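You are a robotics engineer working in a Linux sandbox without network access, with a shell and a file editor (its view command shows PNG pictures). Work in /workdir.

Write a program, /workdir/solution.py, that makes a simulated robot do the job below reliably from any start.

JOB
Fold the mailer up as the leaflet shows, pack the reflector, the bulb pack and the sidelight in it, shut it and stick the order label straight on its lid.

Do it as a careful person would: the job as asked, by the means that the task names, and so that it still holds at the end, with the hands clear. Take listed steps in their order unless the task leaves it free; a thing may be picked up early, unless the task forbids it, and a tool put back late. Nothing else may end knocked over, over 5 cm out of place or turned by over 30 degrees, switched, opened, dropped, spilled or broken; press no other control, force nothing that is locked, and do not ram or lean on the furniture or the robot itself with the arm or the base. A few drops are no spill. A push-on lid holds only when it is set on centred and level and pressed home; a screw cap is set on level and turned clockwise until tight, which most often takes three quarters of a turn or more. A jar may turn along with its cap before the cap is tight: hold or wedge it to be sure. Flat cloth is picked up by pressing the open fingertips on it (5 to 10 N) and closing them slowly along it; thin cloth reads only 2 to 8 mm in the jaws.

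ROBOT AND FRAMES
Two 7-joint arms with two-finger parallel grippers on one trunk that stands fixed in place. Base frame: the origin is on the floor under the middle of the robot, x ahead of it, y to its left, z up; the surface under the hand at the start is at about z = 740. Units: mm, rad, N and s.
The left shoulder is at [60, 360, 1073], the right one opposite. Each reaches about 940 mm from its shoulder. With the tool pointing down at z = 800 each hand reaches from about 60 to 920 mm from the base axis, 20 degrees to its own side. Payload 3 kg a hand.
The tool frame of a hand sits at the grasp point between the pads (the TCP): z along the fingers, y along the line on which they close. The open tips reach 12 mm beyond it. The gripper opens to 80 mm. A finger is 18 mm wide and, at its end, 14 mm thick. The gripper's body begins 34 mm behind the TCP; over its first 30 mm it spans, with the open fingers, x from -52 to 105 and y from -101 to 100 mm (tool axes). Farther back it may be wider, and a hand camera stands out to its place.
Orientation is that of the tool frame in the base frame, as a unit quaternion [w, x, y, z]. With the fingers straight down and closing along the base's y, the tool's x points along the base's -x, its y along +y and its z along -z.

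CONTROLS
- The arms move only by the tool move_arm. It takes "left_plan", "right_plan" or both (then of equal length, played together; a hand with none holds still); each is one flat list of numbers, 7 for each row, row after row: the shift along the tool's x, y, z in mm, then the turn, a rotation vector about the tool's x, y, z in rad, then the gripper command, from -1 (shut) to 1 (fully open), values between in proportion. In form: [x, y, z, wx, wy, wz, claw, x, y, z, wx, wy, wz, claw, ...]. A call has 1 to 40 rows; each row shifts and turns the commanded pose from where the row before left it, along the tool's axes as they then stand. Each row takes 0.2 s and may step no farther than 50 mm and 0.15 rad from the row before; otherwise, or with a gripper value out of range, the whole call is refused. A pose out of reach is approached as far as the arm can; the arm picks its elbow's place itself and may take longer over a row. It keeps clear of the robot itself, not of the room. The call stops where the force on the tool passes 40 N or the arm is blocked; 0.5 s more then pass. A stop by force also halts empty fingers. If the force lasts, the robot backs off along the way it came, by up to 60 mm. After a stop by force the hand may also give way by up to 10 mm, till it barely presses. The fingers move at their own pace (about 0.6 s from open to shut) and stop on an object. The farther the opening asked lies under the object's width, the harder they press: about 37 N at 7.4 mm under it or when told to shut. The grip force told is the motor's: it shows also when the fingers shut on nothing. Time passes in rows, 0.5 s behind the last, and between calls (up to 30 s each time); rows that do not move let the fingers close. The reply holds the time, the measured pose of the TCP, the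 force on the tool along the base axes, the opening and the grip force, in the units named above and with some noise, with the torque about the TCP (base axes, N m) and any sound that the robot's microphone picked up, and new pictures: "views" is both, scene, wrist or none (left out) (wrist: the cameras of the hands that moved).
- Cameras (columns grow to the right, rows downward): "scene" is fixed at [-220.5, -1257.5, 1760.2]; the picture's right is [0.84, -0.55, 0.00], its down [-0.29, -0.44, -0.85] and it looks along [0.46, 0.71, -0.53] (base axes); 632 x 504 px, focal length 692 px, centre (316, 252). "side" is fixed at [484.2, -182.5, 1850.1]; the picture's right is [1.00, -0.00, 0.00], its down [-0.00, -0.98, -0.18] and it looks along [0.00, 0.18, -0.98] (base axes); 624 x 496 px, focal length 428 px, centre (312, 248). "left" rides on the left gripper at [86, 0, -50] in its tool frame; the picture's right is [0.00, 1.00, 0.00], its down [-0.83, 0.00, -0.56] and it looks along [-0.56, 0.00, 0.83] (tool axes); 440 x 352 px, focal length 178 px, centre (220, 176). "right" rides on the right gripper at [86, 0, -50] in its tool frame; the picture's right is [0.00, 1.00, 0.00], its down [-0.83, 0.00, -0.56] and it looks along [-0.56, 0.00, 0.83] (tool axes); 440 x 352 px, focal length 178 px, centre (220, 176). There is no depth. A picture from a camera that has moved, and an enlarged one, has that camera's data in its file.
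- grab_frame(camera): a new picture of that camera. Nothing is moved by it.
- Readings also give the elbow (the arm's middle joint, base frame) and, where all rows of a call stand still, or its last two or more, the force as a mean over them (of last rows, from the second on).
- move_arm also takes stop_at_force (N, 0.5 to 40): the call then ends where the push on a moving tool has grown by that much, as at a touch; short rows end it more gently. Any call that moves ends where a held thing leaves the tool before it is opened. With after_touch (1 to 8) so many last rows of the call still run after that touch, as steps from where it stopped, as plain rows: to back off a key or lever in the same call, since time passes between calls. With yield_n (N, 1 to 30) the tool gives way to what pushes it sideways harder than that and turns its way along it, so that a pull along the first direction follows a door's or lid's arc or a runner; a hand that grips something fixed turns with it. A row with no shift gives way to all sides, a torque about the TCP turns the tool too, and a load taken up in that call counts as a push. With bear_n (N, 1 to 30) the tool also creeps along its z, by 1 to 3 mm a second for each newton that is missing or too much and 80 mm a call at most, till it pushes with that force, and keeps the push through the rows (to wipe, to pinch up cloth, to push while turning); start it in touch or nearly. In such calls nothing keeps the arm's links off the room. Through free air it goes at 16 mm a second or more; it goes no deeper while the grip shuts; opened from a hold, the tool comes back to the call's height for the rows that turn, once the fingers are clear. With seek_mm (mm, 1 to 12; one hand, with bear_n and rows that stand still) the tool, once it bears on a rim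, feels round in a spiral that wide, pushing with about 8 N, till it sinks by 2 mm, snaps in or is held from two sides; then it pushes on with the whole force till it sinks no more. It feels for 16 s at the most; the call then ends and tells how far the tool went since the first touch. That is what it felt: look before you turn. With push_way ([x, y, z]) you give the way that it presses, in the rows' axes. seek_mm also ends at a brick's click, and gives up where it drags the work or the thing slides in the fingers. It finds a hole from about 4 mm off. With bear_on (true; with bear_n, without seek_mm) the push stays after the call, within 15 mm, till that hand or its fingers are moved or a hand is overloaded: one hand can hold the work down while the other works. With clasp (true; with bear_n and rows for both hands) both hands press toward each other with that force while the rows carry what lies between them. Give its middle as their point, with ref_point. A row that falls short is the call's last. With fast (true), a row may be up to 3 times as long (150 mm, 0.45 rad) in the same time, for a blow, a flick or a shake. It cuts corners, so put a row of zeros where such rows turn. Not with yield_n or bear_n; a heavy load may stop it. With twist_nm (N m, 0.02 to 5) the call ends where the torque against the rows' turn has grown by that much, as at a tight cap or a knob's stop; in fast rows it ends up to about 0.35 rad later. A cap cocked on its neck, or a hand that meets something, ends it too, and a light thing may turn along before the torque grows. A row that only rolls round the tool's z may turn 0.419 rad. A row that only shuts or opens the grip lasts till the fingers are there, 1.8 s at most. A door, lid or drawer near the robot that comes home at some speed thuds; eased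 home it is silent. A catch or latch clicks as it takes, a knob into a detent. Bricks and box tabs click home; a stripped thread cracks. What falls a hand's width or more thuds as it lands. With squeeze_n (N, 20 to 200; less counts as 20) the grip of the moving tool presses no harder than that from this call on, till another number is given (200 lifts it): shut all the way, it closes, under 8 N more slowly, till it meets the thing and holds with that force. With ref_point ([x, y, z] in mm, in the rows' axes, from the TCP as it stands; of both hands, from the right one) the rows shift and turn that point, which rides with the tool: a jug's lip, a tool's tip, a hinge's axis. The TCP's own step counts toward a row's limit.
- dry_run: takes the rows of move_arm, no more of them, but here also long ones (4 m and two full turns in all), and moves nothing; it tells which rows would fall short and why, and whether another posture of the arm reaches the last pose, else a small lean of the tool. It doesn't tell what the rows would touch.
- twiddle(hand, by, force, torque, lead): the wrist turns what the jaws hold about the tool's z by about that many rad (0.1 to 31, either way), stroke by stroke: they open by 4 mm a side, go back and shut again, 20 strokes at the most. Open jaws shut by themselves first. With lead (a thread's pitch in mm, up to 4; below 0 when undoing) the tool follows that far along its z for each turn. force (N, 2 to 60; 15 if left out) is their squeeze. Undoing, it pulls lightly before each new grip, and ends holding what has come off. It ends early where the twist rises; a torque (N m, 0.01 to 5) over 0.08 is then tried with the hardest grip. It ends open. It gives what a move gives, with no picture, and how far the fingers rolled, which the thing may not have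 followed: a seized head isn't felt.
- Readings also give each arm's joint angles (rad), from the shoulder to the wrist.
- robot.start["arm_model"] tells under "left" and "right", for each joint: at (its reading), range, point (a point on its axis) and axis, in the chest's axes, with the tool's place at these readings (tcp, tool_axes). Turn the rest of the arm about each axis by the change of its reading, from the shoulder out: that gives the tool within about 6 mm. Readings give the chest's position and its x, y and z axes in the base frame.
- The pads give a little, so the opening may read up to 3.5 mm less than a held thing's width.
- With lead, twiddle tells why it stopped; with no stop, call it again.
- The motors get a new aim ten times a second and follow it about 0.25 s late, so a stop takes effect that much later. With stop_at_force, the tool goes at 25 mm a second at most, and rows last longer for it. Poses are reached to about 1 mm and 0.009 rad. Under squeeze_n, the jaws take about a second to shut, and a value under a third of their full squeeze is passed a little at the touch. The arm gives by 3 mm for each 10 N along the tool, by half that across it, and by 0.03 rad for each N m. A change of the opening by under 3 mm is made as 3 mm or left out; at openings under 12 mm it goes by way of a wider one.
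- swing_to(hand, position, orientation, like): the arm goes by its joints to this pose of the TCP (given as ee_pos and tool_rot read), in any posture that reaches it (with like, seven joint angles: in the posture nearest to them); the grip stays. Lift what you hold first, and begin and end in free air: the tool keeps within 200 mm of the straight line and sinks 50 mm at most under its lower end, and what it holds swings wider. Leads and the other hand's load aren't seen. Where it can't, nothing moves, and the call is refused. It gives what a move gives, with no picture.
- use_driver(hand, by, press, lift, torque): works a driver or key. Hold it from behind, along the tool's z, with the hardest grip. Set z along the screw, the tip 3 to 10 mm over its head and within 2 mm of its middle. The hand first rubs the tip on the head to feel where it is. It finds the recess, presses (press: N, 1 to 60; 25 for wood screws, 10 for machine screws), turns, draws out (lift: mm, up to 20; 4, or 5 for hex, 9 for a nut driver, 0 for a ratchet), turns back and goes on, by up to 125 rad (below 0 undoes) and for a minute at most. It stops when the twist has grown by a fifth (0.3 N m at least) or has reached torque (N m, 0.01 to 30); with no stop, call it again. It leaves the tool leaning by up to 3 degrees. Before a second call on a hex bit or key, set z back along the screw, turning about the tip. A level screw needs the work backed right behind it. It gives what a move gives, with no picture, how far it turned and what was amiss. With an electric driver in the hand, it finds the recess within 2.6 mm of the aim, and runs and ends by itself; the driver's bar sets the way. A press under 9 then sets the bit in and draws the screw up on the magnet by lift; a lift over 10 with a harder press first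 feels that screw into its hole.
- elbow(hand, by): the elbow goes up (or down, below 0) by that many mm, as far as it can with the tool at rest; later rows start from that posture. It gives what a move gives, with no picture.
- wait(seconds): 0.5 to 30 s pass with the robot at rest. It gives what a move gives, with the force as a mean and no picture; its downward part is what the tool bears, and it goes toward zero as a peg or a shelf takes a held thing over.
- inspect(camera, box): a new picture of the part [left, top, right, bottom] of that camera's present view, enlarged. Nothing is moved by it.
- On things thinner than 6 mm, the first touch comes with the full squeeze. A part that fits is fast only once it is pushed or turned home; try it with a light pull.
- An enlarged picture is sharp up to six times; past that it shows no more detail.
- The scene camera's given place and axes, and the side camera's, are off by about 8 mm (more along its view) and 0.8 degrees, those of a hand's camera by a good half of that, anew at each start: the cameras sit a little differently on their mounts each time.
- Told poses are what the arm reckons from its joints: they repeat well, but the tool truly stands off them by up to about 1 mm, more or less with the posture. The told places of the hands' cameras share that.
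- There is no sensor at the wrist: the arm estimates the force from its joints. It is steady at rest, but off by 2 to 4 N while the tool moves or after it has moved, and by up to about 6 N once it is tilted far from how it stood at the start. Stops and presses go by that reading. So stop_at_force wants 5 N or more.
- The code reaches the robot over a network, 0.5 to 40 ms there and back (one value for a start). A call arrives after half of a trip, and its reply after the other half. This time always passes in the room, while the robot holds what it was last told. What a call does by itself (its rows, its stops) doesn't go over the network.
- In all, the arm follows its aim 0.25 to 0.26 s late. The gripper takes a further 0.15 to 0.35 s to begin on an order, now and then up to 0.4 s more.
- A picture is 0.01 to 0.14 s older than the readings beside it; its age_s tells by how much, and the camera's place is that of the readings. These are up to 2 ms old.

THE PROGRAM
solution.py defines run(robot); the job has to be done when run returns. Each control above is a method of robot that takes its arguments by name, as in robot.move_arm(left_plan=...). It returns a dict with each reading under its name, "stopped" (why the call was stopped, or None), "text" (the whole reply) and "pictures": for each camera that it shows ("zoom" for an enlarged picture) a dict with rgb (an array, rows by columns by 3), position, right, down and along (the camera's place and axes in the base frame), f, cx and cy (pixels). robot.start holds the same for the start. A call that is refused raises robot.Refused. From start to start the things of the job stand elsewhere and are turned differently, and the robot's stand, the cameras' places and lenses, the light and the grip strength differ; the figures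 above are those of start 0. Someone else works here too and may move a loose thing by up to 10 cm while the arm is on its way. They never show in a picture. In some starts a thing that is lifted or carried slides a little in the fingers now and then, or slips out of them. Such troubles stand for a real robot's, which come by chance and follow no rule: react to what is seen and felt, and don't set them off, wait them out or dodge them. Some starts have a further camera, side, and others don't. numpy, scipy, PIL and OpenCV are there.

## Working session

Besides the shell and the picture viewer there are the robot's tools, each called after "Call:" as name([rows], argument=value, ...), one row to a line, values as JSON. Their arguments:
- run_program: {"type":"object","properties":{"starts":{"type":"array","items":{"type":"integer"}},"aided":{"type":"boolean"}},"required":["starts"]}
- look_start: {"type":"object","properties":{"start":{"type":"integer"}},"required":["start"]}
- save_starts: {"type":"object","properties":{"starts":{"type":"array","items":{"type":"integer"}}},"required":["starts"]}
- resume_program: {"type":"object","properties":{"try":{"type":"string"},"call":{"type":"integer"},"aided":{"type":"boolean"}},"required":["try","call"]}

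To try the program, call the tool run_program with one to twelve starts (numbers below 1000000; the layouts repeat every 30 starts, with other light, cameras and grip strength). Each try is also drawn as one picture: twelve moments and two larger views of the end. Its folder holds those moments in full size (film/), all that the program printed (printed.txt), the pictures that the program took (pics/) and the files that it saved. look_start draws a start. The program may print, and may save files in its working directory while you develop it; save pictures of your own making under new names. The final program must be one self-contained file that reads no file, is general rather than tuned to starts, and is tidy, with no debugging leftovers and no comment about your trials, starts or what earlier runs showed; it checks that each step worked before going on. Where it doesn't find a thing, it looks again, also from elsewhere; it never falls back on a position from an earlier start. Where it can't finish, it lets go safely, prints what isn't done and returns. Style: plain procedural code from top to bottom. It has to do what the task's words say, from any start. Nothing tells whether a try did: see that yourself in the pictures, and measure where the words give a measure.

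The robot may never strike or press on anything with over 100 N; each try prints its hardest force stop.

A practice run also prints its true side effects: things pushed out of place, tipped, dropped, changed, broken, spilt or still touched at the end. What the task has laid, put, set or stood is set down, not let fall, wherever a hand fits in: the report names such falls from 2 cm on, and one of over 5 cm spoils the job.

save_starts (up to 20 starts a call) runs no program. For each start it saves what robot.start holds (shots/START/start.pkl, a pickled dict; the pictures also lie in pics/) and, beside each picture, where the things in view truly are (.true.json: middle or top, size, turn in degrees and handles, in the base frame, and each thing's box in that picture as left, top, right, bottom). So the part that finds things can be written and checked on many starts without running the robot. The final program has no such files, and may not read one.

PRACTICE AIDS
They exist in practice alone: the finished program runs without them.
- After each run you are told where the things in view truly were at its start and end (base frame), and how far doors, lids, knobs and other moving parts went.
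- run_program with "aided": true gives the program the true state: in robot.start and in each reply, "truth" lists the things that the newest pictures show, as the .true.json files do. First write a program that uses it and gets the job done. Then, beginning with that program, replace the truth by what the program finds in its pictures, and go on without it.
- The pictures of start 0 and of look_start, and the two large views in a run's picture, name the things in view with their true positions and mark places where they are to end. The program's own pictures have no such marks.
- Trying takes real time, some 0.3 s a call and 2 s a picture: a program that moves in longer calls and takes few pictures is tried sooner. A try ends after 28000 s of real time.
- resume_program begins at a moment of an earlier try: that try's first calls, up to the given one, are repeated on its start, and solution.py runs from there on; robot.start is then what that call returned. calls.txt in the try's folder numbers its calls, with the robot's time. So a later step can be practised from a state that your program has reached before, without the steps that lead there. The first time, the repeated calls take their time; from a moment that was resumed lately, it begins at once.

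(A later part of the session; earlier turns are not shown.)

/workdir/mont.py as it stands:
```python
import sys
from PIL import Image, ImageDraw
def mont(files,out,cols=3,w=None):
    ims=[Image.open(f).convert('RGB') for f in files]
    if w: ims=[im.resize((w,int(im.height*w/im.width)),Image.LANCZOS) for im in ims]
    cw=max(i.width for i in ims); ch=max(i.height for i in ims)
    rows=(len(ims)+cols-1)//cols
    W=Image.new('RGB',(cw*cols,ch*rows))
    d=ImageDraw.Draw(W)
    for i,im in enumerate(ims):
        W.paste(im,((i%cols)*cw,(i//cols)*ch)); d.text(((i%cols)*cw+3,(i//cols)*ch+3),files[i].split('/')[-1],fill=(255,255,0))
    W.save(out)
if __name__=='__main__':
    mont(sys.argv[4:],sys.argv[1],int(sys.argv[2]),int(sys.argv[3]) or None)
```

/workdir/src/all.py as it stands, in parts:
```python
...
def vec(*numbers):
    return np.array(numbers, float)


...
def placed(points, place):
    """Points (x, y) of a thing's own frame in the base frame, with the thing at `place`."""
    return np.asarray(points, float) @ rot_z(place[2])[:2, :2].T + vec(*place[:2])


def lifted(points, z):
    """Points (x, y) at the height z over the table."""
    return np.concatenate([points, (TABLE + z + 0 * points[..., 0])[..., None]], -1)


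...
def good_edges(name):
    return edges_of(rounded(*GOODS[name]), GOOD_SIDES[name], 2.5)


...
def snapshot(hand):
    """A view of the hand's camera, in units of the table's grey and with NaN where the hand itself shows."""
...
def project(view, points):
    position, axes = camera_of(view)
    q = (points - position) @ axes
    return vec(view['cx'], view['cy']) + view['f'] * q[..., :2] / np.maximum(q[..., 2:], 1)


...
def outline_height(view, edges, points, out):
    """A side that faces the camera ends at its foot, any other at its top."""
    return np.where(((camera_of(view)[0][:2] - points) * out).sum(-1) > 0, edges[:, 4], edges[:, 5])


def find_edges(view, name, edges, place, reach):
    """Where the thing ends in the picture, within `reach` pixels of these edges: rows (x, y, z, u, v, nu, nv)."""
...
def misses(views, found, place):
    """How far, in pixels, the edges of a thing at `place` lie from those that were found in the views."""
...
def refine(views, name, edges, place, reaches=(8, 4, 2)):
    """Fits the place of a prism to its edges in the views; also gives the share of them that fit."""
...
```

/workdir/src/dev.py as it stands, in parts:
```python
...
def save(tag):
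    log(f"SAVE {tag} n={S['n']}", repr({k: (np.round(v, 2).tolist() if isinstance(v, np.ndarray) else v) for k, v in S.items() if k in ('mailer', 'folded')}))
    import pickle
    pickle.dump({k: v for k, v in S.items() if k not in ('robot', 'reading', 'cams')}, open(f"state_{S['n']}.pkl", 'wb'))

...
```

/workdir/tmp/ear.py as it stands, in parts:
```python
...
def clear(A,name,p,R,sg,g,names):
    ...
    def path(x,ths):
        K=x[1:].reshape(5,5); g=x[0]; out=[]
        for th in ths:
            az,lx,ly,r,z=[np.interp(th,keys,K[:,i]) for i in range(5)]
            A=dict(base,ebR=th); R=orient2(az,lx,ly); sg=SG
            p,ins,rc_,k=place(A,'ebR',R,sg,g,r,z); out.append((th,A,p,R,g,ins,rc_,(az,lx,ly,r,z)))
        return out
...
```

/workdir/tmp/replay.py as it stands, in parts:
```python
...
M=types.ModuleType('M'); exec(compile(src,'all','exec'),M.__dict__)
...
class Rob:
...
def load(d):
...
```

```bash
cd /workdir && cat tmp/bulb.py; cat tmp/replay.py; ls runs | tail -30; cat src/dev.py; cat mk.sh final.sh res.sh; cat ed.py
```

```text
from replay import *
import cv2
d='/workdir/runs/094_start55'; load(d); S=M.S; R=S['robot']
R.f['left']=[d+'/pics/378_left.png']; v=M.snapshot('left')
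print(S['grey'])
place=M.vec(559,275,0)
for reaches in ((14,6,3),(3,)):
    print(M.refine([v],'bulb pack',M.good_edges('bulb pack'),place,reaches))
L=M.likeness('bulb pack',v['rgb'])
print(np.round(L[185,183:252:2],1)); print(np.round(L[140:228:2,205],1))
print(np.round(v['rgb'][185,186:200],2).tolist())
import sys, glob, json, os, re, numpy as np
from PIL import Image
sys.path.insert(0,'/workdir')
src=''.join(l for l in open('/workdir/src/all.py') if not l.rstrip().endswith('# DEV'))
import types
M=types.ModuleType('M'); exec(compile(src,'all','exec'),M.__dict__)
np.set_printoptions(precision=1,suppress=True,linewidth=200); np.seterr(all='ignore')
class Rob:
    class Refused(Exception): pass
    def __init__(s,d):
        s.f={h:sorted(f for f in glob.glob(f'{d}/pics/*_{h}.png') if '/000_' not in f) for h in M.HANDS}
    def grab_frame(s,camera):
        f=s.f[camera].pop(0); j=json.load(open(f[:-3]+'json')); j['rgb']=np.array(Image.open(f).convert('RGB'))
        return {'pictures':{camera:j}}
def load(d):
    S=M.S; S.clear()
    S.update({'robot':Rob(d),'clicks':0,'folded':set(),'mailer':np.zeros(3),'left edge':640,'grey':{},'mount':{h:np.zeros(6) for h in M.HANDS}})
    keep=[]
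    def look_from(poses):
        S['views']=[M.snapshot(h) for h in poses]; keep.extend(S['views']); return S['views']
    M.look_from=look_from
    M.survey()
    return keep
if __name__=='__main__':
    for d in sys.argv[1:]:
        v=load(d); S=M.S; M.choose_places()
        print(d[-8:],'near',S['near edge'],'left',S['left edge'],'leaflet',S['leaflet'].min(),'mailer',S['mailer'],'label',S['label'],'cross',S['crosswise'],S['facing'])
088_start26
088_start27
088_start28
088_start29
089_start20
089_start23
089_start26
089_start31
090_start13
090_start20
090_start21
090_start24
090_start25
090_start26
091_start24
092_start24
093_start24
093_start28
093_start43
093_start7
094_start33
094_start34
094_start38
094_start39
094_start40
094_start50
094_start54
094_start55
094_start56
094_start58


LOG = open('log.txt', 'w')
def log(*a): print(*a, file=LOG, flush=True)
def note(h):
    r = S['reading']; p, R = measured(h)
    ex = [l for l in r['text'].split('\n') if not (l.startswith(('left_', 'right_', 'chest', 't:', 'truth', 'stopped in', 'stops so')) or 'allow a turn' in l)]
    x, y, yaw = S.get('mailer', (0, 0, 0)); Q = rot_z(-yaw)
    q = Q @ (p + 12 * R[:, 2] - vec(x, y, TABLE)); F = Q @ force(h); e = Q @ (S['aim'][h][0] - p)
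    f = lambda v: ' '.join('%.0f' % x for x in v); g = lambda v: ' '.join('%.1f' % x for x in v)
    if S.get('quiet') and not r['stopped'] and not ex and np.linalg.norm(F) < 5: return
    log(f"#{S['n']} t{r['t']:.0f} {h[0]} p {f(q)} e {g(e)} F {f(F)} w{width(h):.0f}", *(['q', g(r[h + '_joint angles'])] if S.get('joints') or 'reach' in r['text'] else []), (r['stopped'] or '')[:75], *[e[:200] for e in ex])
def truth(cams=('side',)):
    T = {}
    for c in cams:
        S['n'] += 1
        T.update({t['name']: t for t in S['robot'].grab_frame(camera=c).get('truth', [])})
    return T
SHORT = lambda n: ''.join(w[0] for w in n.split()[1:])
def angles(cams=('side',), tag=''):
    if not S.get('aided') or S.get('mute'): return
    T = truth(S.get('watch', cams if 'side' in S['cams'] else ('scene',))); m = T.get('mailer')
    log(f"   #{S['n']}", tag, m and (*[round(x) for x in m['centre'][:2]], round(m['yaw']), m['tilt']), ' '.join(f"{SHORT(n)}={t['now']:.0f}" for n, t in sorted(T.items()) if 'now' in t and abs(t['now']) > 1.5))
    return T
def exact(T):
    m = T['mailer']; yaw = m['yaw']; c = vec(*m['centre'][:2])
    S['mailer'] = (c[0], c[1], yaw)
def zoom_at(cam, P, half):
    c = S['cams'][cam]
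    d = np.array(P, float) - np.array(c['position']); z = d @ np.array(c['along'])
    u = c['cx'] + c['f'] * (d @ np.array(c['right'])) / z; v = c['cy'] + c['f'] * (d @ np.array(c['down'])) / z
    r = c['f'] * half / z; H, W = c['rgb'].shape[:2]; S['n'] += 1
    return S['robot'].inspect(camera=cam, box=[float(b) for b in [max(0, u - r * 1.25), max(0, v - r), min(W, u + r * 1.25), min(H, v + r)]])
def shot(cam='scene', at=(0, 0, 60), half=170):
    if cam not in S['cams']:
        S['n'] += 1; S['cams'][cam] = S['robot'].grab_frame(camera=cam)['pictures'][cam]
    r = zoom_at(cam, on_mailer(at, np.eye(3), 0, (0, 0, 0))[0], half)
    T = {t['name']: t for t in r.get('truth', [])}; m = T.get('mailer')
    log(f"    shot#{S['n']}", m and (m['centre'], m['yaw'], m['tilt']), ' '.join(f"{SHORT(n)}={t['now']:.0f}" for n, t in sorted(T.items()) if 'now' in t and abs(t['now']) > 1.5))
    return T
def begin(robot, n=0):
    np.set_printoptions(precision=2, suppress=True, linewidth=250); np.seterr(all='ignore')
    S.update(aided='truth' in robot.start, folded=set(), grey={}, mount={h: np.zeros(6) for h in HANDS}, clicks=0, robot=robot, reading=robot.start, n=n, table=740.0, cams={k: v for k, v in robot.start.get('pictures', {}).items() if k in ('scene', 'side')})
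    S['aim'] = {h: (*measured(h), width(h)) for h in HANDS}


def save(tag):
    log(f"SAVE {tag} n={S['n']}", repr({k: (np.round(v, 2).tolist() if isinstance(v, np.ndarray) else v) for k, v in S.items() if k in ('mailer', 'folded')}))
    import pickle
    pickle.dump({k: v for k, v in S.items() if k not in ('robot', 'reading', 'cams')}, open(f"state_{S['n']}.pkl", 'wb'))

def local(t):
    x, y, yaw = S['mailer']
    return (rot_z(-yaw) @ (vec(*t['centre']) - vec(x, y, TABLE))).round(), round(wrap(t['yaw'] - yaw)), t.get('tilt')
def goods():
    if S.get('aided'):
        T = truth(('side', 'left') if 'side' in S['cams'] else ('scene', 'left')); log('   goods', *[f"{n[0]} {local(T[n])}" for n in GOODS if n in T])
def lab():
    if S.get('aided'):
        T = truth(('scene', 'right')); t = T.get('order label'); log(f"   lab#{S['n']}", t and (t['centre'], t['yaw'], local(t), t['foot_top_z']))
def tab(hand, tag=''):
    if not S.get('aided'): return
    T = truth(S.get('watch', ('side', hand) if 'side' in S['cams'] else ('scene', hand))); a = [T.get(f'mailer {hand} {n}', {}).get('now', np.nan) for n in ('outer wall', 'wall top', 'inner wall')]
    c = np.cumsum(a); L = vec(63, 6.8, 63.8); p, R = measured(hand); x, y, yaw = S['mailer']; q = rot_z(-yaw) @ (p + 12 * R[:, 2] - vec(x, y, TABLE)); F = rot_z(-yaw) @ force(hand)
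    m = T.get('mailer'); dx = m and (rot_z(-yaw) @ (vec(*m['centre']) - vec(x, y, 0)))[0]
    log(f"   tab#{S['n']}", tag, a, 'X %.1f z %.1f' % (88.2 + L @ cos(c), 1.5 + L @ sin(c)), 'tip %.1f %.1f' % (abs(q[0]), q[2]), 'w%.1f' % width(hand), F.round(), 'T%.2f' % (rot_z(-yaw) @ vec(*S['reading'][hand + '_wrist_torque']))[1], 'g%.0f' % S['reading'][hand + '_grip_force'], 'clicks', S['clicks'], 'box %.0f' % (dx or 0))
def true_error(place):
    if not S.get('aided'): return ''
    m = {t['name']: t for t in S.get('last_truth', [])}.get('mailer')
    return m and ('err', (rot_z(-place[2]) @ vec(*(place[:2] - m['centre'][:2]), 0))[:2].round(1), round(wrap(place[2] - m['yaw']), 1))
QUIET = 1
# dev build: master + logging + optional resume main
cd /workdir; cat src/all.py src/dev.py src/main.py > solution.py
# final build: master without the log lines
cd /workdir; grep -v '  # DEV$' src/all.py > solution.py; python3 -c "import solution"; awk 'length>120{print FILENAME": "FNR": "length}' solution.py; wc -l solution.py
# sh res.sh run_folder n  <<< body   : builds solution.py that resumes from that state
python3 - "$1" "$2" <<'P' > /tmp/head.py
import sys, glob, base64, zlib
f = glob.glob(f'/workdir/runs/{sys.argv[1]}/**/state_{sys.argv[2]}.pkl', recursive=True)[0]
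print('\n\nSTATE =', repr(base64.b64encode(zlib.compress(open(f, 'rb').read()))))
print('''
def run(robot):
    import pickle, base64, zlib
    begin(robot); aided, aim = S['aided'], S['aim']
    S.update(pickle.loads(zlib.decompress(base64.b64decode(STATE)))); S['aided'] = aided; S['quiet'] = 1
    S['cams'] = {}
    for c in ('side', 'scene'):
        try:
            S['cams'][c] = robot.grab_frame(camera=c)['pictures'][c]; S['n'] += 1
            break
        except robot.Refused:
            pass
    try:
        body()
    except Trouble as e:
        log('TROUBLE', e); print(e)


def stages(first, last=99):
    for name, stage, *args in STAGES[first:last + 1]:
        ok = tried(stage, *args); log('STAGE', name, ok); angles(); save(name)
        if not ok: break


def body():''')
P
cat /tmp/head.py > /workdir/src/main.py; cat >> /workdir/src/main.py; sh /workdir/mk.sh
def sub(f,a,b):
    f='/workdir/src/'+f+'.py'; s=open(f).read(); assert a in s,(f,a); open(f,'w').write(s.replace(a,b,1))
def fn(f,name,new):
    import re
    f='/workdir/src/'+f+'.py'; s=open(f).read(); m=re.search(r'^def '+name+r'\(.*?(?=^\S|\Z)',s.replace('\ndef '+name,'\ndef '+name),re.S|re.M) if 0 else None
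    i=s.index('\ndef '+name+'(')+1; j=re.search(r'\n\n\n\S|\Z',s[i:]).start()+i
    open(f,'w').write(s[:i]+new.strip('\n')+(s[j:] or '\n'))
```

View /workdir/runs/094_start55/pics/378_left.png

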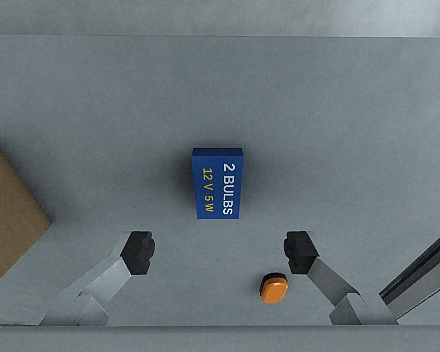

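```bash
cd /workdir && cat > tmp/closeups.py <<'E'
from replay import *
import cv2, pickle
src0=M.likeness
def variant(k, clip):
    def f(name, rgb):
        L=src0(name,rgb)
        if name=='bulb pack' and rgb.shape[:2]==(352,440):
            if clip: L=np.clip(L,-9,1)
            if k: 
                nan=np.isnan(L); L=cv2.morphologyEx(np.nan_to_num(L),cv2.MORPH_CLOSE,np.ones((k,k))); L[nan]=np.nan
        return L
    return f
cases=[]
for d in sorted(glob.glob('/workdir/runs/0[789]*')):
    if not os.path.exists(d+'/log.txt') and not glob.glob(d+'/**/log.txt',recursive=True): continue
    lg=open(glob.glob(d+'/**/log.txt',recursive=True)[0]).read()
    st=sorted(glob.glob(d+'/**/state_*.pkl',recursive=True))
    if not st: continue
    for m in re.finditer(r'^  bulb pack#(\d+) \[([^\]]*)\] \[([^\]]*)\] (\S+)',lg,re.M):
        cases.append((d,st[0],int(m.group(1)),np.array(m.group(2).split(),float),np.array(m.group(3).split(),float),float(m.group(4))))
print(len(cases))
S=M.S
for d,st,n,seen,delta,share in cases:
    P=pickle.load(open(st,'rb')); S.clear(); S.update(P)
    f=[f for h in M.HANDS for f in glob.glob(f'{d}/pics/{n:03d}_{h}.png')]
    if not f: continue
    h='left' if 'left' in f[0] else 'right'
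    S['robot']=Rob(d); S['robot'].f[h]=f[:1]; v=M.snapshot(h)
    out=[]
    for k,clip in ((0,0),(3,0),(5,0),(7,0),(5,1)):
        M.likeness=variant(k,clip)
        p,s=M.refine([v],'bulb pack',M.good_edges('bulb pack'),seen-delta,(14,6,3))
        out.append('%s %.2f'%((p-seen).round(1),s))
    print(d[-11:],n,share,' | '.join(out))
d='/workdir/runs/094_start55'; M.likeness=src0; load(d); R=S['robot']
R.f['left']=[d+'/pics/378_left.png']; v=M.snapshot('left')
for k,clip in ((0,0),(3,0),(5,0),(7,0),(5,1)):
    M.likeness=variant(k,clip); print(M.refine([v],'bulb pack',M.good_edges('bulb pack'),M.vec(559,275,0),(14,6,3)))
E
cd tmp && python3 closeups.py 2>&1 | tail -60
```

```text
85
073_start14 279 1.0 [ -5.6  -4.4 -11.9] 0.09 | [-2.1  0.2 -0.9] 0.09 | [-27.4 -13.6 -50.1] 0.08 | [-15.4 -11.2 -31.6] 0.08 | [-30.6 -13.2 -57.8] 0.07
/074_start9 289 1.0 [-0.2  0.2  0. ] 0.00 | [-0.2  0.2  0. ] 0.00 | [-0.2  0.2  0. ] 0.00 | [-0.2  0.2  0. ] 0.00 | [-0.2  0.2  0. ] 0.00
/075_start3 308 1.0 [0.2 0.6 0.3] 0.00 | [0.2 0.6 0.3] 0.00 | [0.2 0.6 0.3] 0.00 | [0.2 0.6 0.3] 0.00 | [0.2 0.6 0.3] 0.00
/075_start4 288 1.0 [ 0.2 -0.7 -0.2] 0.00 | [ 0.2 -0.7 -0.2] 0.00 | [ 0.2 -0.7 -0.2] 0.00 | [ 0.2 -0.7 -0.2] 0.00 | [ 0.2 -0.7 -0.2] 0.00
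/075_start6 287 1.0 [-1.  -2.   0.1] 0.00 | [-1.  -2.   0.1] 0.00 | [-1.  -2.   0.1] 0.00 | [-1.  -2.   0.1] 0.00 | [-1.  -2.   0.1] 0.00
080_start11 288 1.0 [ 0.2 -0.5 -0.2] 0.00 | [ 0.2 -0.5 -0.2] 0.00 | [ 0.2 -0.5 -0.2] 0.00 | [ 0.2 -0.5 -0.2] 0.00 | [ 0.2 -0.5 -0.2] 0.00
/080_start8 291 1.0 [-0.1 -0.3 -0.4] 0.00 | [-0.1 -0.3 -0.4] 0.00 | [-0.1 -0.3 -0.4] 0.00 | [-0.1 -0.3 -0.4] 0.00 | [-0.1 -0.3 -0.4] 0.00
084_start15 289 1.0 [-0.1 -1.   0.4] 0.00 | [-0.1 -1.   0.4] 0.00 | [-0.1 -1.   0.4] 0.00 | [-0.1 -1.   0.4] 0.00 | [-0.1 -1.   0.4] 0.00
084_start17 288 0.0 [0. 0. 0.] 0.00 | [0. 0. 0.] 0.00 | [0. 0. 0.] 0.00 | [0. 0. 0.] 0.00 | [0. 0. 0.] 0.00
086_start35 306 1.0 [-0.2  0.5 -0.1] 0.00 | [-0.2  0.5 -0.1] 0.00 | [-0.2  0.5 -0.1] 0.00 | [-0.2  0.5 -0.1] 0.00 | [-0.2  0.5 -0.1] 0.00
086_start36 289 1.0 [-0.2 -0.5  0.2] 0.00 | [-0.2 -0.5  0.2] 0.00 | [-0.2 -0.5  0.2] 0.00 | [-0.2 -0.5  0.2] 0.00 | [-0.2 -0.5  0.2] 0.00
089_start23 53 1.0 [-3.2  0.8 -0.1] 0.58 | [-3.2  0.7 -0.1] 0.58 | [-3.1  0.7 -0.1] 0.58 | [-3.1  0.7 -0.1] 0.60 | [-2.9  1.4 -0.2] 0.59
089_start31 35 1.0 [1.  3.  0.2] 0.99 | [1.  3.  0.2] 1.00 | [1.  3.  0.2] 1.00 | [1.  3.  0.2] 1.00 | [1.2 3.3 0.1] 0.99
090_start13 288 1.0 [ 0.5 -1.  -6.1] 0.00 | [ 0.5 -1.  -6.1] 0.00 | [ 0.5 -1.  -6.1] 0.00 | [ 0.5 -1.  -6.1] 0.00 | [ 0.5 -1.  -6.1] 0.00
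090_start21 284 1.0 [ 3.1 -0.3  0.1] 0.00 | [ 3.1 -0.3  0.1] 0.00 | [ 3.1 -0.3  0.1] 0.00 | [ 3.1 -0.3  0.1] 0.00 | [ 3.1 -0.3  0.1] 0.00
(array([557.4, 274.9,   0. ]), np.float64(0.37209302325581395))
(array([557.4, 274.9,  -0. ]), np.float64(0.36046511627906974))
(array([557.5, 275. ,  -0.1]), np.float64(0.36046511627906974))
(array([557.5, 275. ,  -0.1]), np.float64(0.36046511627906974))
(array([557.6, 274.8,  -0.1]), np.float64(0.5813953488372093))
```

```bash
cd /workdir/tmp && python3 bulb.py; ls ../runs/090_start21/pics | sed -n 30,60p | tr '\n' ' '; grep -n "bulb pack#\|in hand" ../runs/090_start21/log.txt
```

```text
{'left': array([115., 127., 131.], dtype=float32), 'right': array([122., 130., 131.], dtype=float32)}
(array([557.4, 274.9,   0. ]), np.float64(0.37209302325581395))
(array([557.4, 275. ,   0.1]), np.float64(0.37209302325581395))
[-0.   0.   0.   0.  -0.   0.3  1.2  1.3  1.3  1.3  1.  -0.1 -1.  -1.  -0.   1.1  1.4  1.4  1.4  1.3  1.2  0.8  0.2  0.2  0.3  0.5  1.3  1.4  1.4  0.9  0.1  0.1  0.1  0.1  0.1]
[ 0.1  0.   0.   0.   0.6  0.7  0.7  0.8  1.2  1.6  1.6  1.6  1.6  1.5  0.9 -1.  -0.7 -0.  -1.4  0.   1.1  1.3  0.9 -1.4  0.3  1.3  1.3  1.3  0.  -0.9  0.3  1.5  0.7  0.   0.7  1.   1.7  1.7  1.7
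  1.3  0.1  0.1  0.   0. ]
[[0.4300000071525574, 0.41999998688697815, 0.4300000071525574], [0.41999998688697815, 0.41999998688697815, 0.4399999976158142], [0.4000000059604645, 0.38999998569488525, 0.4099999964237213], [0.3700000047683716, 0.3700000047683716, 0.3799999952316284], [0.36000001430511475, 0.36000001430511475, 0.3700000047683716], [0.36000001430511475, 0.3499999940395355, 0.3499999940395355], [0.3499999940395355, 0.36000001430511475, 0.3700000047683716], [0.28999999165534973, 0.33000001311302185, 0.41999998688697815], [0.23000000417232513, 0.3499999940395355, 0.5600000023841858], [0.1899999976158142, 0.3700000047683716, 0.6600000262260437], [0.1899999976158142, 0.3799999952316284, 0.699999988079071], [0.18000000715255737, 0.3799999952316284, 0.699999988079071], [0.18000000715255737, 0.38999998569488525, 0.7300000190734863], [0.20999999344348907, 0.4099999964237213, 0.75]]
018_side.png 022_left.json 022_left.png 035_left.json 035_left.png 046_left.json 046_left.png 056_side.json 056_side.png 058_left.json 058_left.png 059_right.json 059_right.png 070_left.json 070_left.png 071_right.json 071_right.png 084_left.json 084_left.png 085_right.json 085_right.png 098_side.json 098_side.png 105_left.json 105_left.png 106_right.json 106_right.png 108_side.json 108_side.png 119_side.json 119_side.png 12:  bulb pack#38 [726.  145.4  60.1] [-2.  -2.6 10.1] 1.0
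112:   in hand#268 reflector [-6.5 -0.4 -0.5] 0.78 34.1
113:   in hand#270 reflector [-6.1 -0.5 -0.3] 0.84 34.1
121:  bulb pack#284 [782.9 315.3  -0.1] [-3.1  0.3 -0.1] 1.0
124:   in hand#291 bulb pack [-5.8 -1.2 -0. ] 0.6 41.2
125:   in hand#293 bulb pack [-5.4 -0.9 -0.1] 0.65 41.2
136:   in hand#315 sidelight [-9.1 -0.4 -1.8] 0.75 33.5
137:   in hand#317 sidelight [-9.7 -0.7 -1.7] 0.77 33.5
```

```bash
cd /workdir/tmp && cat >> bulb.py <<'E'
p=M.vec(557.4,274.9,0)
E_=M.good_edges('bulb pack')
f=M.find_edges(v,'bulb pack',E_,p,3); m=M.misses([v],[f],p)
print(len(E_),len(f))
for r,x in zip(f,m): print(r[:3],round(x,1),end='; ')
from PIL import Image, ImageDraw
im=Image.open(d+'/pics/378_left.png').convert('RGB').crop((170,130,270,235)).resize((800,840),Image.NEAREST); D=ImageDraw.Draw(im)
for r in f: u,w=(r[3:5]-(170,130))*8; D.ellipse((u-3,w-3,u+3,w+3),fill='red')
pts=M.placed(E_[:,:2],p); z=M.outline_height(v,E_,pts,E_[:,2:4]); 
for u,w in (M.project(v,M.lifted(pts,z))-(170,130))*8: D.ellipse((u-2,w-2,u+2,w+2),fill='lime')
im.save('b.png')
E
python3 bulb.py | tail -3
```

```text
[[0.4300000071525574, 0.41999998688697815, 0.4300000071525574], [0.41999998688697815, 0.41999998688697815, 0.4399999976158142], [0.4000000059604645, 0.38999998569488525, 0.4099999964237213], [0.3700000047683716, 0.3700000047683716, 0.3799999952316284], [0.36000001430511475, 0.36000001430511475, 0.3700000047683716], [0.36000001430511475, 0.3499999940395355, 0.3499999940395355], [0.3499999940395355, 0.36000001430511475, 0.3700000047683716], [0.28999999165534973, 0.33000001311302185, 0.41999998688697815], [0.23000000417232513, 0.3499999940395355, 0.5600000023841858], [0.1899999976158142, 0.3700000047683716, 0.6600000262260437], [0.1899999976158142, 0.3799999952316284, 0.699999988079071], [0.18000000715255737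, 0.3799999952316284, 0.699999988079071], [0.18000000715255737, 0.38999998569488525, 0.7300000190734863], [0.20999999344348907, 0.4099999964237213, 0.75]]
86 86
[ 35.2 -19.7  16.5] 0.2; [ 35.2 -17.1  16.5] -0.0; [ 35.2 -14.4  16.5] 0.2; [ 35.2 -11.8  16.5] 0.1; [35.2 -9.2 16.5] 0.2; [35.2 -6.6 16.5] 0.1; [35.2 -3.9 16.5] 0.1; [35.2 -1.3 16.5] 0.0; [35.2  1.3 16.5] 0.0; [35.2  3.9 16.5] 0.1; [35.2  6.6 16.5] 0.0; [35.2  9.2 16.5] -0.1; [35.2 11.8 16.5] 0.0; [35.2 14.4 16.5] 0.1; [35.2 17.1 16.5] 0.1; [35.2 19.7 16.5] 0.2; [33.  22.  16.5] 2.0; [30.4 22.  16.5] 2.1; [27.9 22.  16.5] 2.0; [25.4 22.  16.5] 2.1; [22.8 22.  16.5] 2.1; [20.3 22.  16.5] 2.1; [17.8 22.  16.5] 2.1; [15.2 22.  16.5] 2.1; [12.7 22.  16.5] 2.2; [10.1 22.  16.5] 2.4; [ 7.6 22.  16.5] 2.0; [ 5.1 22.  16.5] 2.1; [ 2.5 22.  16.5] 2.2; [ 0.  22.  16.5] 2.3; [-2.5 22.  16.5] 2.4; [-5.1 22.  16.5] 2.2; [-7.6 22.  16.5] 2.2; [-10.1  22.   16.5] 2.3; [-12.7  22.   16.5] 2.6; [-15.2  22.   16.5] 2.4; [-17.8  22.   16.5] 2.3; [-20.3  22.   16.5] 2.4; [-22.8  22.   16.5] 2.7; [-25.4  22.   16.5] 2.6; [-27.9  22.   16.5] 2.7; [-30.4  22.   16.5] 2.6; [-33.   22.   16.5] 2.7; [-35.2  19.7   5. ] 1.2; [-35.2  17.1   5. ] -0.0; [-35.2  14.4   5. ] -0.1; [-35.2  11.8   5. ] -0.0; [-35.2   9.2   5. ] 0.1; [-35.2   6.6   5. ] -0.1; [-35.2   3.9   5. ] 0.1; [-35.2   1.3   5. ] -0.0; [-35.2  -1.3   5. ] -0.0; [-35.2  -3.9   5. ] 0.0; [-35.2  -6.6   5. ] -0.0; [-35.2  -9.2   5. ] 0.1; [-35.2 -11.8   5. ] -0.1; [-35.2 -14.4   5. ] 0.2; [-35.2 -17.1   5. ] -0.0; [-35.2 -19.7   5. ] 0.6; [-33.  -22.   16.5] 1.9; [-30.4 -22.   16.5] 2.1; [-27.9 -22.   16.5] 2.0; [-25.4 -22.   16.5] 1.8; [-22.8 -22.   16.5] 1.9; [-20.3 -22.   16.5] 1.9; [-17.8 -22.   16.5] 1.9; [-15.2 -22.   16.5] 2.0; [-12.7 -22.   16.5] 2.0; [-10.1 -22.   16.5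] 2.0; [ -7.6 -22.   16.5] 2.0; [ -5.1 -22.   16.5] 1.9; [ -2.5 -22.   16.5] 2.0; [  0.  -22.   16.5] 2.0; [  2.5 -22.   16.5] 2.0; [  5.1 -22.   16.5] 1.8; [  7.6 -22.   16.5] 1.9; [ 10.1 -22.   16.5] 1.8; [ 12.7 -22.   16.5] 1.9; [ 15.2 -22.   16.5] 1.9; [ 17.8 -22.   16.5] 1.7; [ 20.3 -22.   16.5] 1.7; [ 22.8 -22.   16.5] 1.9; [ 25.4 -22.   16.5] 1.8; [ 27.9 -22.   16.5] 1.9; [ 30.4 -22.   16.5] 1.8; [ 33.  -22.   16.5] 2.0; 
```

View /workdir/tmp/b.png

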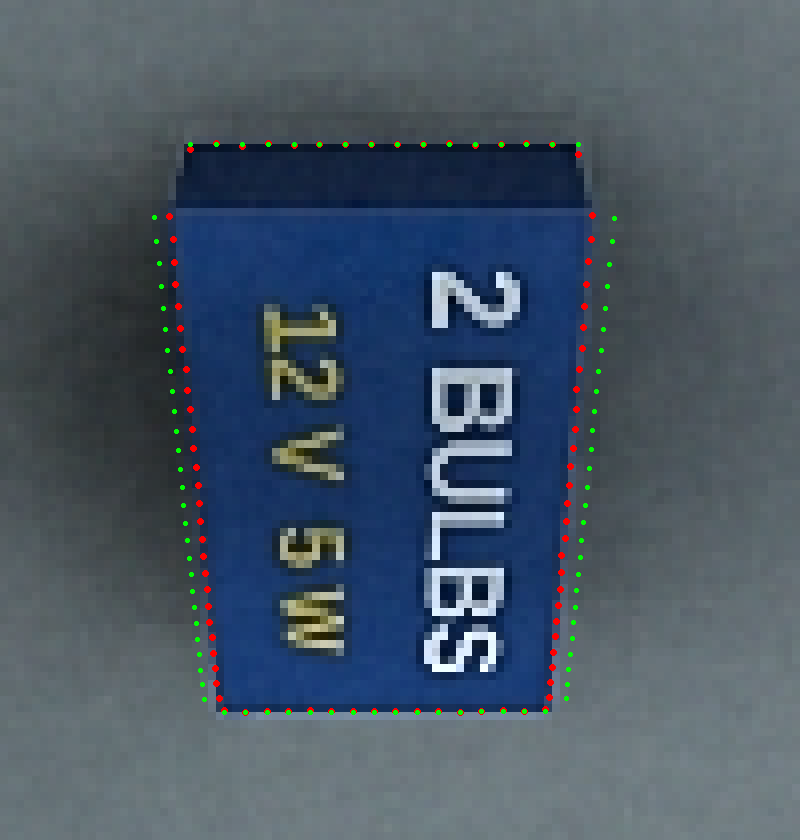

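```bash
cd /workdir && ls shots | tr '\n' ' '; python3 - <<'E'
import glob,json
for s in sorted(int(x.split('/')[-1]) for x in glob.glob('shots/*')):
    T={}
    for f in glob.glob(f'shots/{s}/**/*.true.json',recursive=True):
        j=json.load(open(f)); j=j if isinstance(j,list) else j.get('things',j.get('truth',j))
        for t in j: T[t['name']]=t
    print(s,[(n[0],T[n].get('size')) for n in ('reflector','bulb pack','sidelight','order label','mailer') if n in T])
E
grep -h "   width" runs/09*/log.txt runs/08*/log.txt | awk '{print int($2)}' | sort -n | uniq -c | tr '\n' ' '; ls runs/094_start55; grep -n -i "bulb" runs/094_start55/*.txt | head
```

```text
0 1 10 11 12 13 14 15 16 17 18 19 2 3 4 5 6 7 8 9 0 [('r', [90.0, 36.0, 16.0]), ('b', [70.0, 44.0, 16.0]), ('s', [70.0, 36.0, 16.0]), ('o', [76.0, 58.0, 0.0]), ('m', [176.0, 103.0, 3.0])]
1 [('r', [90.0, 36.0, 16.0]), ('b', [70.0, 44.0, 16.0]), ('s', [70.0, 36.0, 16.0]), ('o', [76.0, 58.0, 0.0]), ('m', [176.0, 103.0, 3.0])]
2 [('r', [90.0, 36.0, 16.0]), ('b', [70.0, 44.0, 16.0]), ('s', [70.0, 36.0, 16.0]), ('o', [76.0, 58.0, 0.0]), ('m', [176.0, 103.0, 3.0])]
3 [('r', [90.0, 36.0, 16.0]), ('b', [70.0, 44.0, 16.0]), ('s', [70.0, 36.0, 16.0]), ('o', [76.0, 58.0, 0.0]), ('m', [176.0, 103.0, 3.0])]
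4 [('r', [90.0, 36.0, 16.0]), ('b', [70.0, 44.0, 16.0]), ('s', [70.0, 36.0, 16.0]), ('o', [76.0, 58.0, 0.0]), ('m', [176.0, 103.0, 3.0])]
5 [('r', [90.0, 36.0, 16.0]), ('b', [70.0, 44.0, 16.0]), ('s', [70.0, 36.0, 16.0]), ('o', [76.0, 58.0, 0.0]), ('m', [176.0, 103.0, 3.0])]
6 [('r', [90.0, 36.0, 16.0]), ('b', [70.0, 44.0, 16.0]), ('s', [70.0, 36.0, 16.0]), ('o', [76.0, 58.0, 0.0]), ('m', [176.0, 103.0, 3.0])]
7 [('r', [90.0, 36.0, 16.0]), ('b', [70.0, 44.0, 16.0]), ('s', [70.0, 36.0, 16.0]), ('o', [76.0, 58.0, 0.0]), ('m', [176.0, 103.0, 3.0])]
8 [('r', [90.0, 36.0, 16.0]), ('b', [70.0, 44.0, 16.0]), ('s', [70.0, 36.0, 16.0]), ('o', [76.0, 58.0, 0.0]), ('m', [176.0, 103.0, 3.0])]
9 [('r', [90.0, 36.0, 16.0]), ('b', [70.0, 44.0, 16.0]), ('s', [70.0, 36.0, 16.0]), ('o', [76.0, 58.0, 0.0]), ('m', [176.0, 103.0, 3.0])]
10 [('r', [90.0, 36.0, 16.0]), ('b', [70.0, 44.0, 16.0]), ('s', [70.0, 36.0, 16.0]), ('o', [76.0, 58.0, 0.0]), ('m', [176.0, 103.0, 3.0])]
11 [('r', [90.0, 36.0, 16.0]), ('b', [70.0, 44.0, 16.0]), ('s', [70.0, 36.0, 16.0]), ('o', [76.0, 58.0, 0.0]), ('m', [176.0, 103.0, 3.0])]
12 [('r', [90.0, 36.0, 16.0]), ('b', [70.0, 44.0, 16.0]), ('s', [70.0, 36.0, 16.0]), ('o', [76.0, 58.0, 0.0]), ('m', [176.0, 103.0, 3.0])]
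13 [('r', [90.0, 36.0, 16.0]), ('b', [70.0, 44.0, 16.0]), ('s', [70.0, 36.0, 16.0]), ('o', [76.0, 58.0, 0.0]), ('m', [176.0, 103.0, 3.0])]
14 [('r', [90.0, 36.0, 16.0]), ('b', [70.0, 44.0, 16.0]), ('s', [70.0, 36.0, 16.0]), ('o', [76.0, 58.0, 0.0]), ('m', [176.0, 103.0, 3.0])]
15 [('r', [90.0, 36.0, 16.0]), ('b', [70.0, 44.0, 16.0]), ('s', [70.0, 36.0, 16.0]), ('o', [76.0, 58.0, 0.0]), ('m', [176.0, 103.0, 3.0])]
16 [('r', [90.0, 36.0, 16.0]), ('b', [70.0, 44.0, 16.0]), ('s', [70.0, 36.0, 16.0]), ('o', [76.0, 58.0, 0.0]), ('m', [176.0, 103.0, 3.0])]
17 [('r', [90.0, 36.0, 16.0]), ('b', [70.0, 44.0, 16.0]), ('s', [70.0, 36.0, 16.0]), ('o', [76.0, 58.0, 0.0]), ('m', [176.0, 103.0, 3.0])]
18 [('r', [90.0, 36.0, 16.0]), ('b', [70.0, 44.0, 16.0]), ('s', [70.0, 36.0, 16.0]), ('o', [76.0, 58.0, 0.0]), ('m', [176.0, 103.0, 3.0])]
19 [('r', [90.0, 36.0, 16.0]), ('b', [70.0, 44.0, 16.0]), ('s', [70.0, 36.0, 16.0]), ('o', [76.0, 58.0, 0.0]), ('m', [176.0, 103.0, 3.0])]
      1 0      69 33      65 34       2 40      13 41      45 42       1 58       1 69 calls.txt
film
film.png
pics
printed.txt
solution.py
runs/094_start55/printed.txt:10:Not done: packing the bulb pack, packing the sidelight, the left wing, the right wing, shutting the lid, the label
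```

```bash
cd /workdir && grep -H "bulb pack#\|reflector#\|sidelight#" runs/08[89]*/log.txt runs/09*/log.txt | awk '$NF<0.9' | cut -c1-150; echo; grep -h -A1 "bulb pack#" runs/090_start25/log.txt runs/088_start25/log.txt; cat runs/094_start55/pics/378_left.json; ls runs/094_start55/pics | grep png | tr '\n' ' '
```

```text
runs/089_start23/log.txt:  reflector#38 [422.8 233.6  -8.7] [0. 0. 0.] 0.0
runs/089_start31/log.txt:  bulb pack#29 [371.6 173.7  77.5] [-12.4  -6.3   7.5] 0.21
runs/090_start25/log.txt:  bulb pack#35 [670.7 199.1 -65.9] [ -4.5  57.6 -78. ] 0.06
runs/093_start28/log.txt:  bulb pack#47 [566.3 199.6 -64.6] [ -5.2   2.7 -23.1] 0.1

  bulb pack#28 [675.2 141.6  12.1] [-0.8  1.6  2.1] 1.0
#29 t38 l p -231 146 15 e 0.0 -0.1 -10.3 F 2 2 -1 w69 stopped in row 5 (left hand): the force on the tool passed its limit at 40 
--
  bulb pack#35 [670.7 199.1 -65.9] [ -4.5  57.6 -78. ] 0.06
  search bulb pack [716. 200.  10.] 0.8878923
  bulb pack#41 [716.  199.3  14.5] [-2.6 -1.2 -0.2] 1.0
   width 40.6
--
  bulb pack#297 [777.  270.4  -0.7] [-0.   0.4 -0.7] 0.93
   width 40.0
{"position": [465.6, 275.9, 873.8], "right": [0.0013, 1.0, 0.0018], "down": [0.8287, -0.002, 0.5597], "along": [0.5597, 0.0008, -0.8287], "f": 178.2, "cx": 220.0, "cy": 176.0, "age_s": 0.032}000_left.png 000_right.png 000_scene.png 000_side.png 002_left.png 003_right.png 006_left.png 007_right.png 009_left.png 010_right.png 013_left.png 014_right.png 016_left.png 017_right.png 021_left.png 033_left.png 046_left.png 058_left.png 059_right.png 076_left.png 077_right.png 095_left.png 096_right.png 117_left.png 118_right.png 152_left.png 153_right.png 163_left.png 164_right.png 183_right.png 187_left.png 188_right.png 205_left.png 208_left.png 209_right.png 240_left.png 241_right.png 272_left.png 273_right.png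 278_left.png 283_right.png 286_left.png 288_left.png 295_left.png 299_left.png 304_right.png 307_left.png 309_left.png 318_left.png 320_left.png 324_left.png 326_left.png 330_left.png 332_left.png 336_left.png 338_left.png 343_left.png 345_left.png 349_left.png 351_left.png 355_left.png 357_left.png 366_left.png 367_right.png 371_left.png 374_left.png 378_left.png 380_left.png 384_left.png 386_left.png 390_left.png 392_left.png 396_left.png 398_left.png 402_left.png 404_left.png 409_left.png 411_left.png 415_left.png 417_left.png 425_left.png 426_right.png 430_left.png 432_left.png 436_left.png 438_left.png 443_left.png 445_left.png 449_left.png 451_left.png 455_left.png 457_left.png 461_left.png 463_left.png 467_left.png 469_left.png 473_left.png 475_left.png 484_left.png 485_right.png grep: runs/088_start25/log.txt: No such file or directory
```

Call:
save_starts(starts=[20,21,22,23,24,25,26,27,28,29,55])

```text
shots/20: start.pkl, pics/000_scene.true.json, pics/000_right.true.json, pics/000_left.true.json, pics/000_side.true.json
shots/21: start.pkl, pics/000_scene.true.json, pics/000_right.true.json, pics/000_left.true.json, pics/000_side.true.json
shots/22: start.pkl, pics/000_scene.true.json, pics/000_right.true.json, pics/000_left.true.json, pics/000_side.true.json
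shots/23: start.pkl, pics/000_scene.true.json, pics/000_right.true.json, pics/000_left.true.json, pics/000_side.true.json
shots/24: start.pkl, pics/000_scene.true.json, pics/000_right.true.json, pics/000_left.true.json, pics/000_side.true.json
shots/25: start.pkl, pics/000_scene.true.json, pics/000_right.true.json, pics/000_left.true.json, pics/000_side.true.json
shots/26: start.pkl, pics/000_scene.true.json, pics/000_right.true.json, pics/000_left.true.json, pics/000_side.true.json
shots/27: start.pkl, pics/000_scene.true.json, pics/000_right.true.json, pics/000_left.true.json, pics/000_side.true.json
shots/28: start.pkl, pics/000_scene.true.json, pics/000_right.true.json, pics/000_left.true.json, pics/000_side.true.json
shots/29: start.pkl, pics/000_scene.true.json, pics/000_right.true.json, pics/000_left.true.json, pics/000_side.true.json
shots/55: start.pkl, pics/000_scene.true.json, pics/000_right.true.json, pics/000_left.true.json, pics/000_side.true.json
```

```bash
cd /workdir && python3 - <<'E'
import glob,json
for s in list(range(20,30))+[55]:
    T={}
    for f in glob.glob(f'shots/{s}/**/*.true.json',recursive=True):
        j=json.load(open(f)); j=j if isinstance(j,list) else j.get('things',j.get('truth',j))
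        for t in j: T[t['name']]=t
    print(s,[(n[0],T[n].get('size')) for n in ('reflector','bulb pack','sidelight','order label','mailer') if n in T], len(T))
print(sorted(T))
E
```

```text
20 [('r', [90.0, 36.0, 16.0]), ('b', [70.0, 44.0, 16.0]), ('s', [70.0, 36.0, 16.0]), ('o', [76.0, 58.0, 0.0]), ('m', [176.0, 103.0, 3.0])] 16
21 [('r', [90.0, 36.0, 16.0]), ('b', [70.0, 44.0, 16.0]), ('s', [70.0, 36.0, 16.0]), ('o', [76.0, 58.0, 0.0]), ('m', [176.0, 103.0, 3.0])] 16
22 [('r', [90.0, 36.0, 16.0]), ('b', [70.0, 44.0, 16.0]), ('s', [70.0, 36.0, 16.0]), ('o', [76.0, 58.0, 0.0]), ('m', [176.0, 103.0, 3.0])] 16
23 [('r', [90.0, 36.0, 16.0]), ('b', [70.0, 44.0, 16.0]), ('s', [70.0, 36.0, 16.0]), ('o', [76.0, 58.0, 0.0]), ('m', [176.0, 103.0, 3.0])] 16
24 [('r', [90.0, 36.0, 16.0]), ('b', [70.0, 44.0, 16.0]), ('s', [70.0, 36.0, 16.0]), ('o', [76.0, 58.0, 0.0]), ('m', [176.0, 103.0, 3.0])] 16
25 [('r', [90.0, 36.0, 16.0]), ('b', [70.0, 44.0, 16.0]), ('s', [70.0, 36.0, 16.0]), ('o', [76.0, 58.0, 0.0]), ('m', [176.0, 103.0, 3.0])] 16
26 [('r', [90.0, 36.0, 16.0]), ('b', [70.0, 44.0, 16.0]), ('s', [70.0, 36.0, 16.0]), ('o', [76.0, 58.0, 0.0]), ('m', [176.0, 103.0, 3.0])] 16
27 [('r', [90.0, 36.0, 16.0]), ('b', [70.0, 44.0, 16.0]), ('s', [70.0, 36.0, 16.0]), ('o', [76.0, 58.0, 0.0]), ('m', [176.0, 103.0, 3.0])] 16
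28 [('r', [90.0, 36.0, 16.0]), ('b', [70.0, 44.0, 16.0]), ('s', [70.0, 36.0, 16.0]), ('o', [76.0, 58.0, 0.0]), ('m', [176.0, 103.0, 3.0])] 16
29 [('r', [90.0, 36.0, 16.0]), ('b', [70.0, 44.0, 16.0]), ('s', [70.0, 36.0, 16.0]), ('o', [76.0, 58.0, 0.0]), ('m', [176.0, 103.0, 3.0])] 16
55 [('r', [90.0, 36.0, 16.0]), ('b', [70.0, 44.0, 16.0]), ('s', [70.0, 36.0, 16.0]), ('o', [76.0, 58.0, 0.0]), ('m', [176.0, 103.0, 3.0])] 16
['bulb pack', 'label feeder', 'mailer', 'mailer inside', 'mailer left back ear', 'mailer left front ear', 'mailer left inner wall', 'mailer left outer wall', 'mailer left wall top', 'mailer right back ear', 'mailer right inner wall', 'mailer right outer wall', 'mailer right wall top', 'order label', 'reflector', 'sidelight']
```

```bash
cd /workdir && python3 mont.py tmp/m.png 3 440 runs/094_start55/pics/{021,033,046,278,318,378}_left.png; sed -n 18,50p runs/094_start55/calls.txt | cut -c1-160
```

```text
18 22.4 s grab_frame
19 23.5 s move_arm
20 24.8 s move_arm
21 26.4 s move_arm
22 28.1 s move_arm
23 29.7 s move_arm
24 30.8 s move_arm
25 33.7 s move_arm
26 36.0 s move_arm
27 37.0 s wait
28 37.0 s grab_frame
29 38.2 s move_arm
30 39.5 s move_arm
31 41.1 s move_arm
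32 43.6 s move_arm
33 45.0 s move_arm
34 46.1 s move_arm
35 49.7 s move_arm
36 52.6 s move_arm
37 53.6 s wait
38 53.6 s grab_frame
39 54.8 s move_arm
40 56.1 s move_arm
41 57.8 s move_arm
42 61.1 s move_arm
43 62.4 s move_arm
44 63.5 s move_arm
45 67.1 s move_arm
46 69.2 s move_arm
47 69.2 s grab_frame
48 69.2 s grab_frame
49 71.2 s move_arm
50 79.5 s move_arm
```

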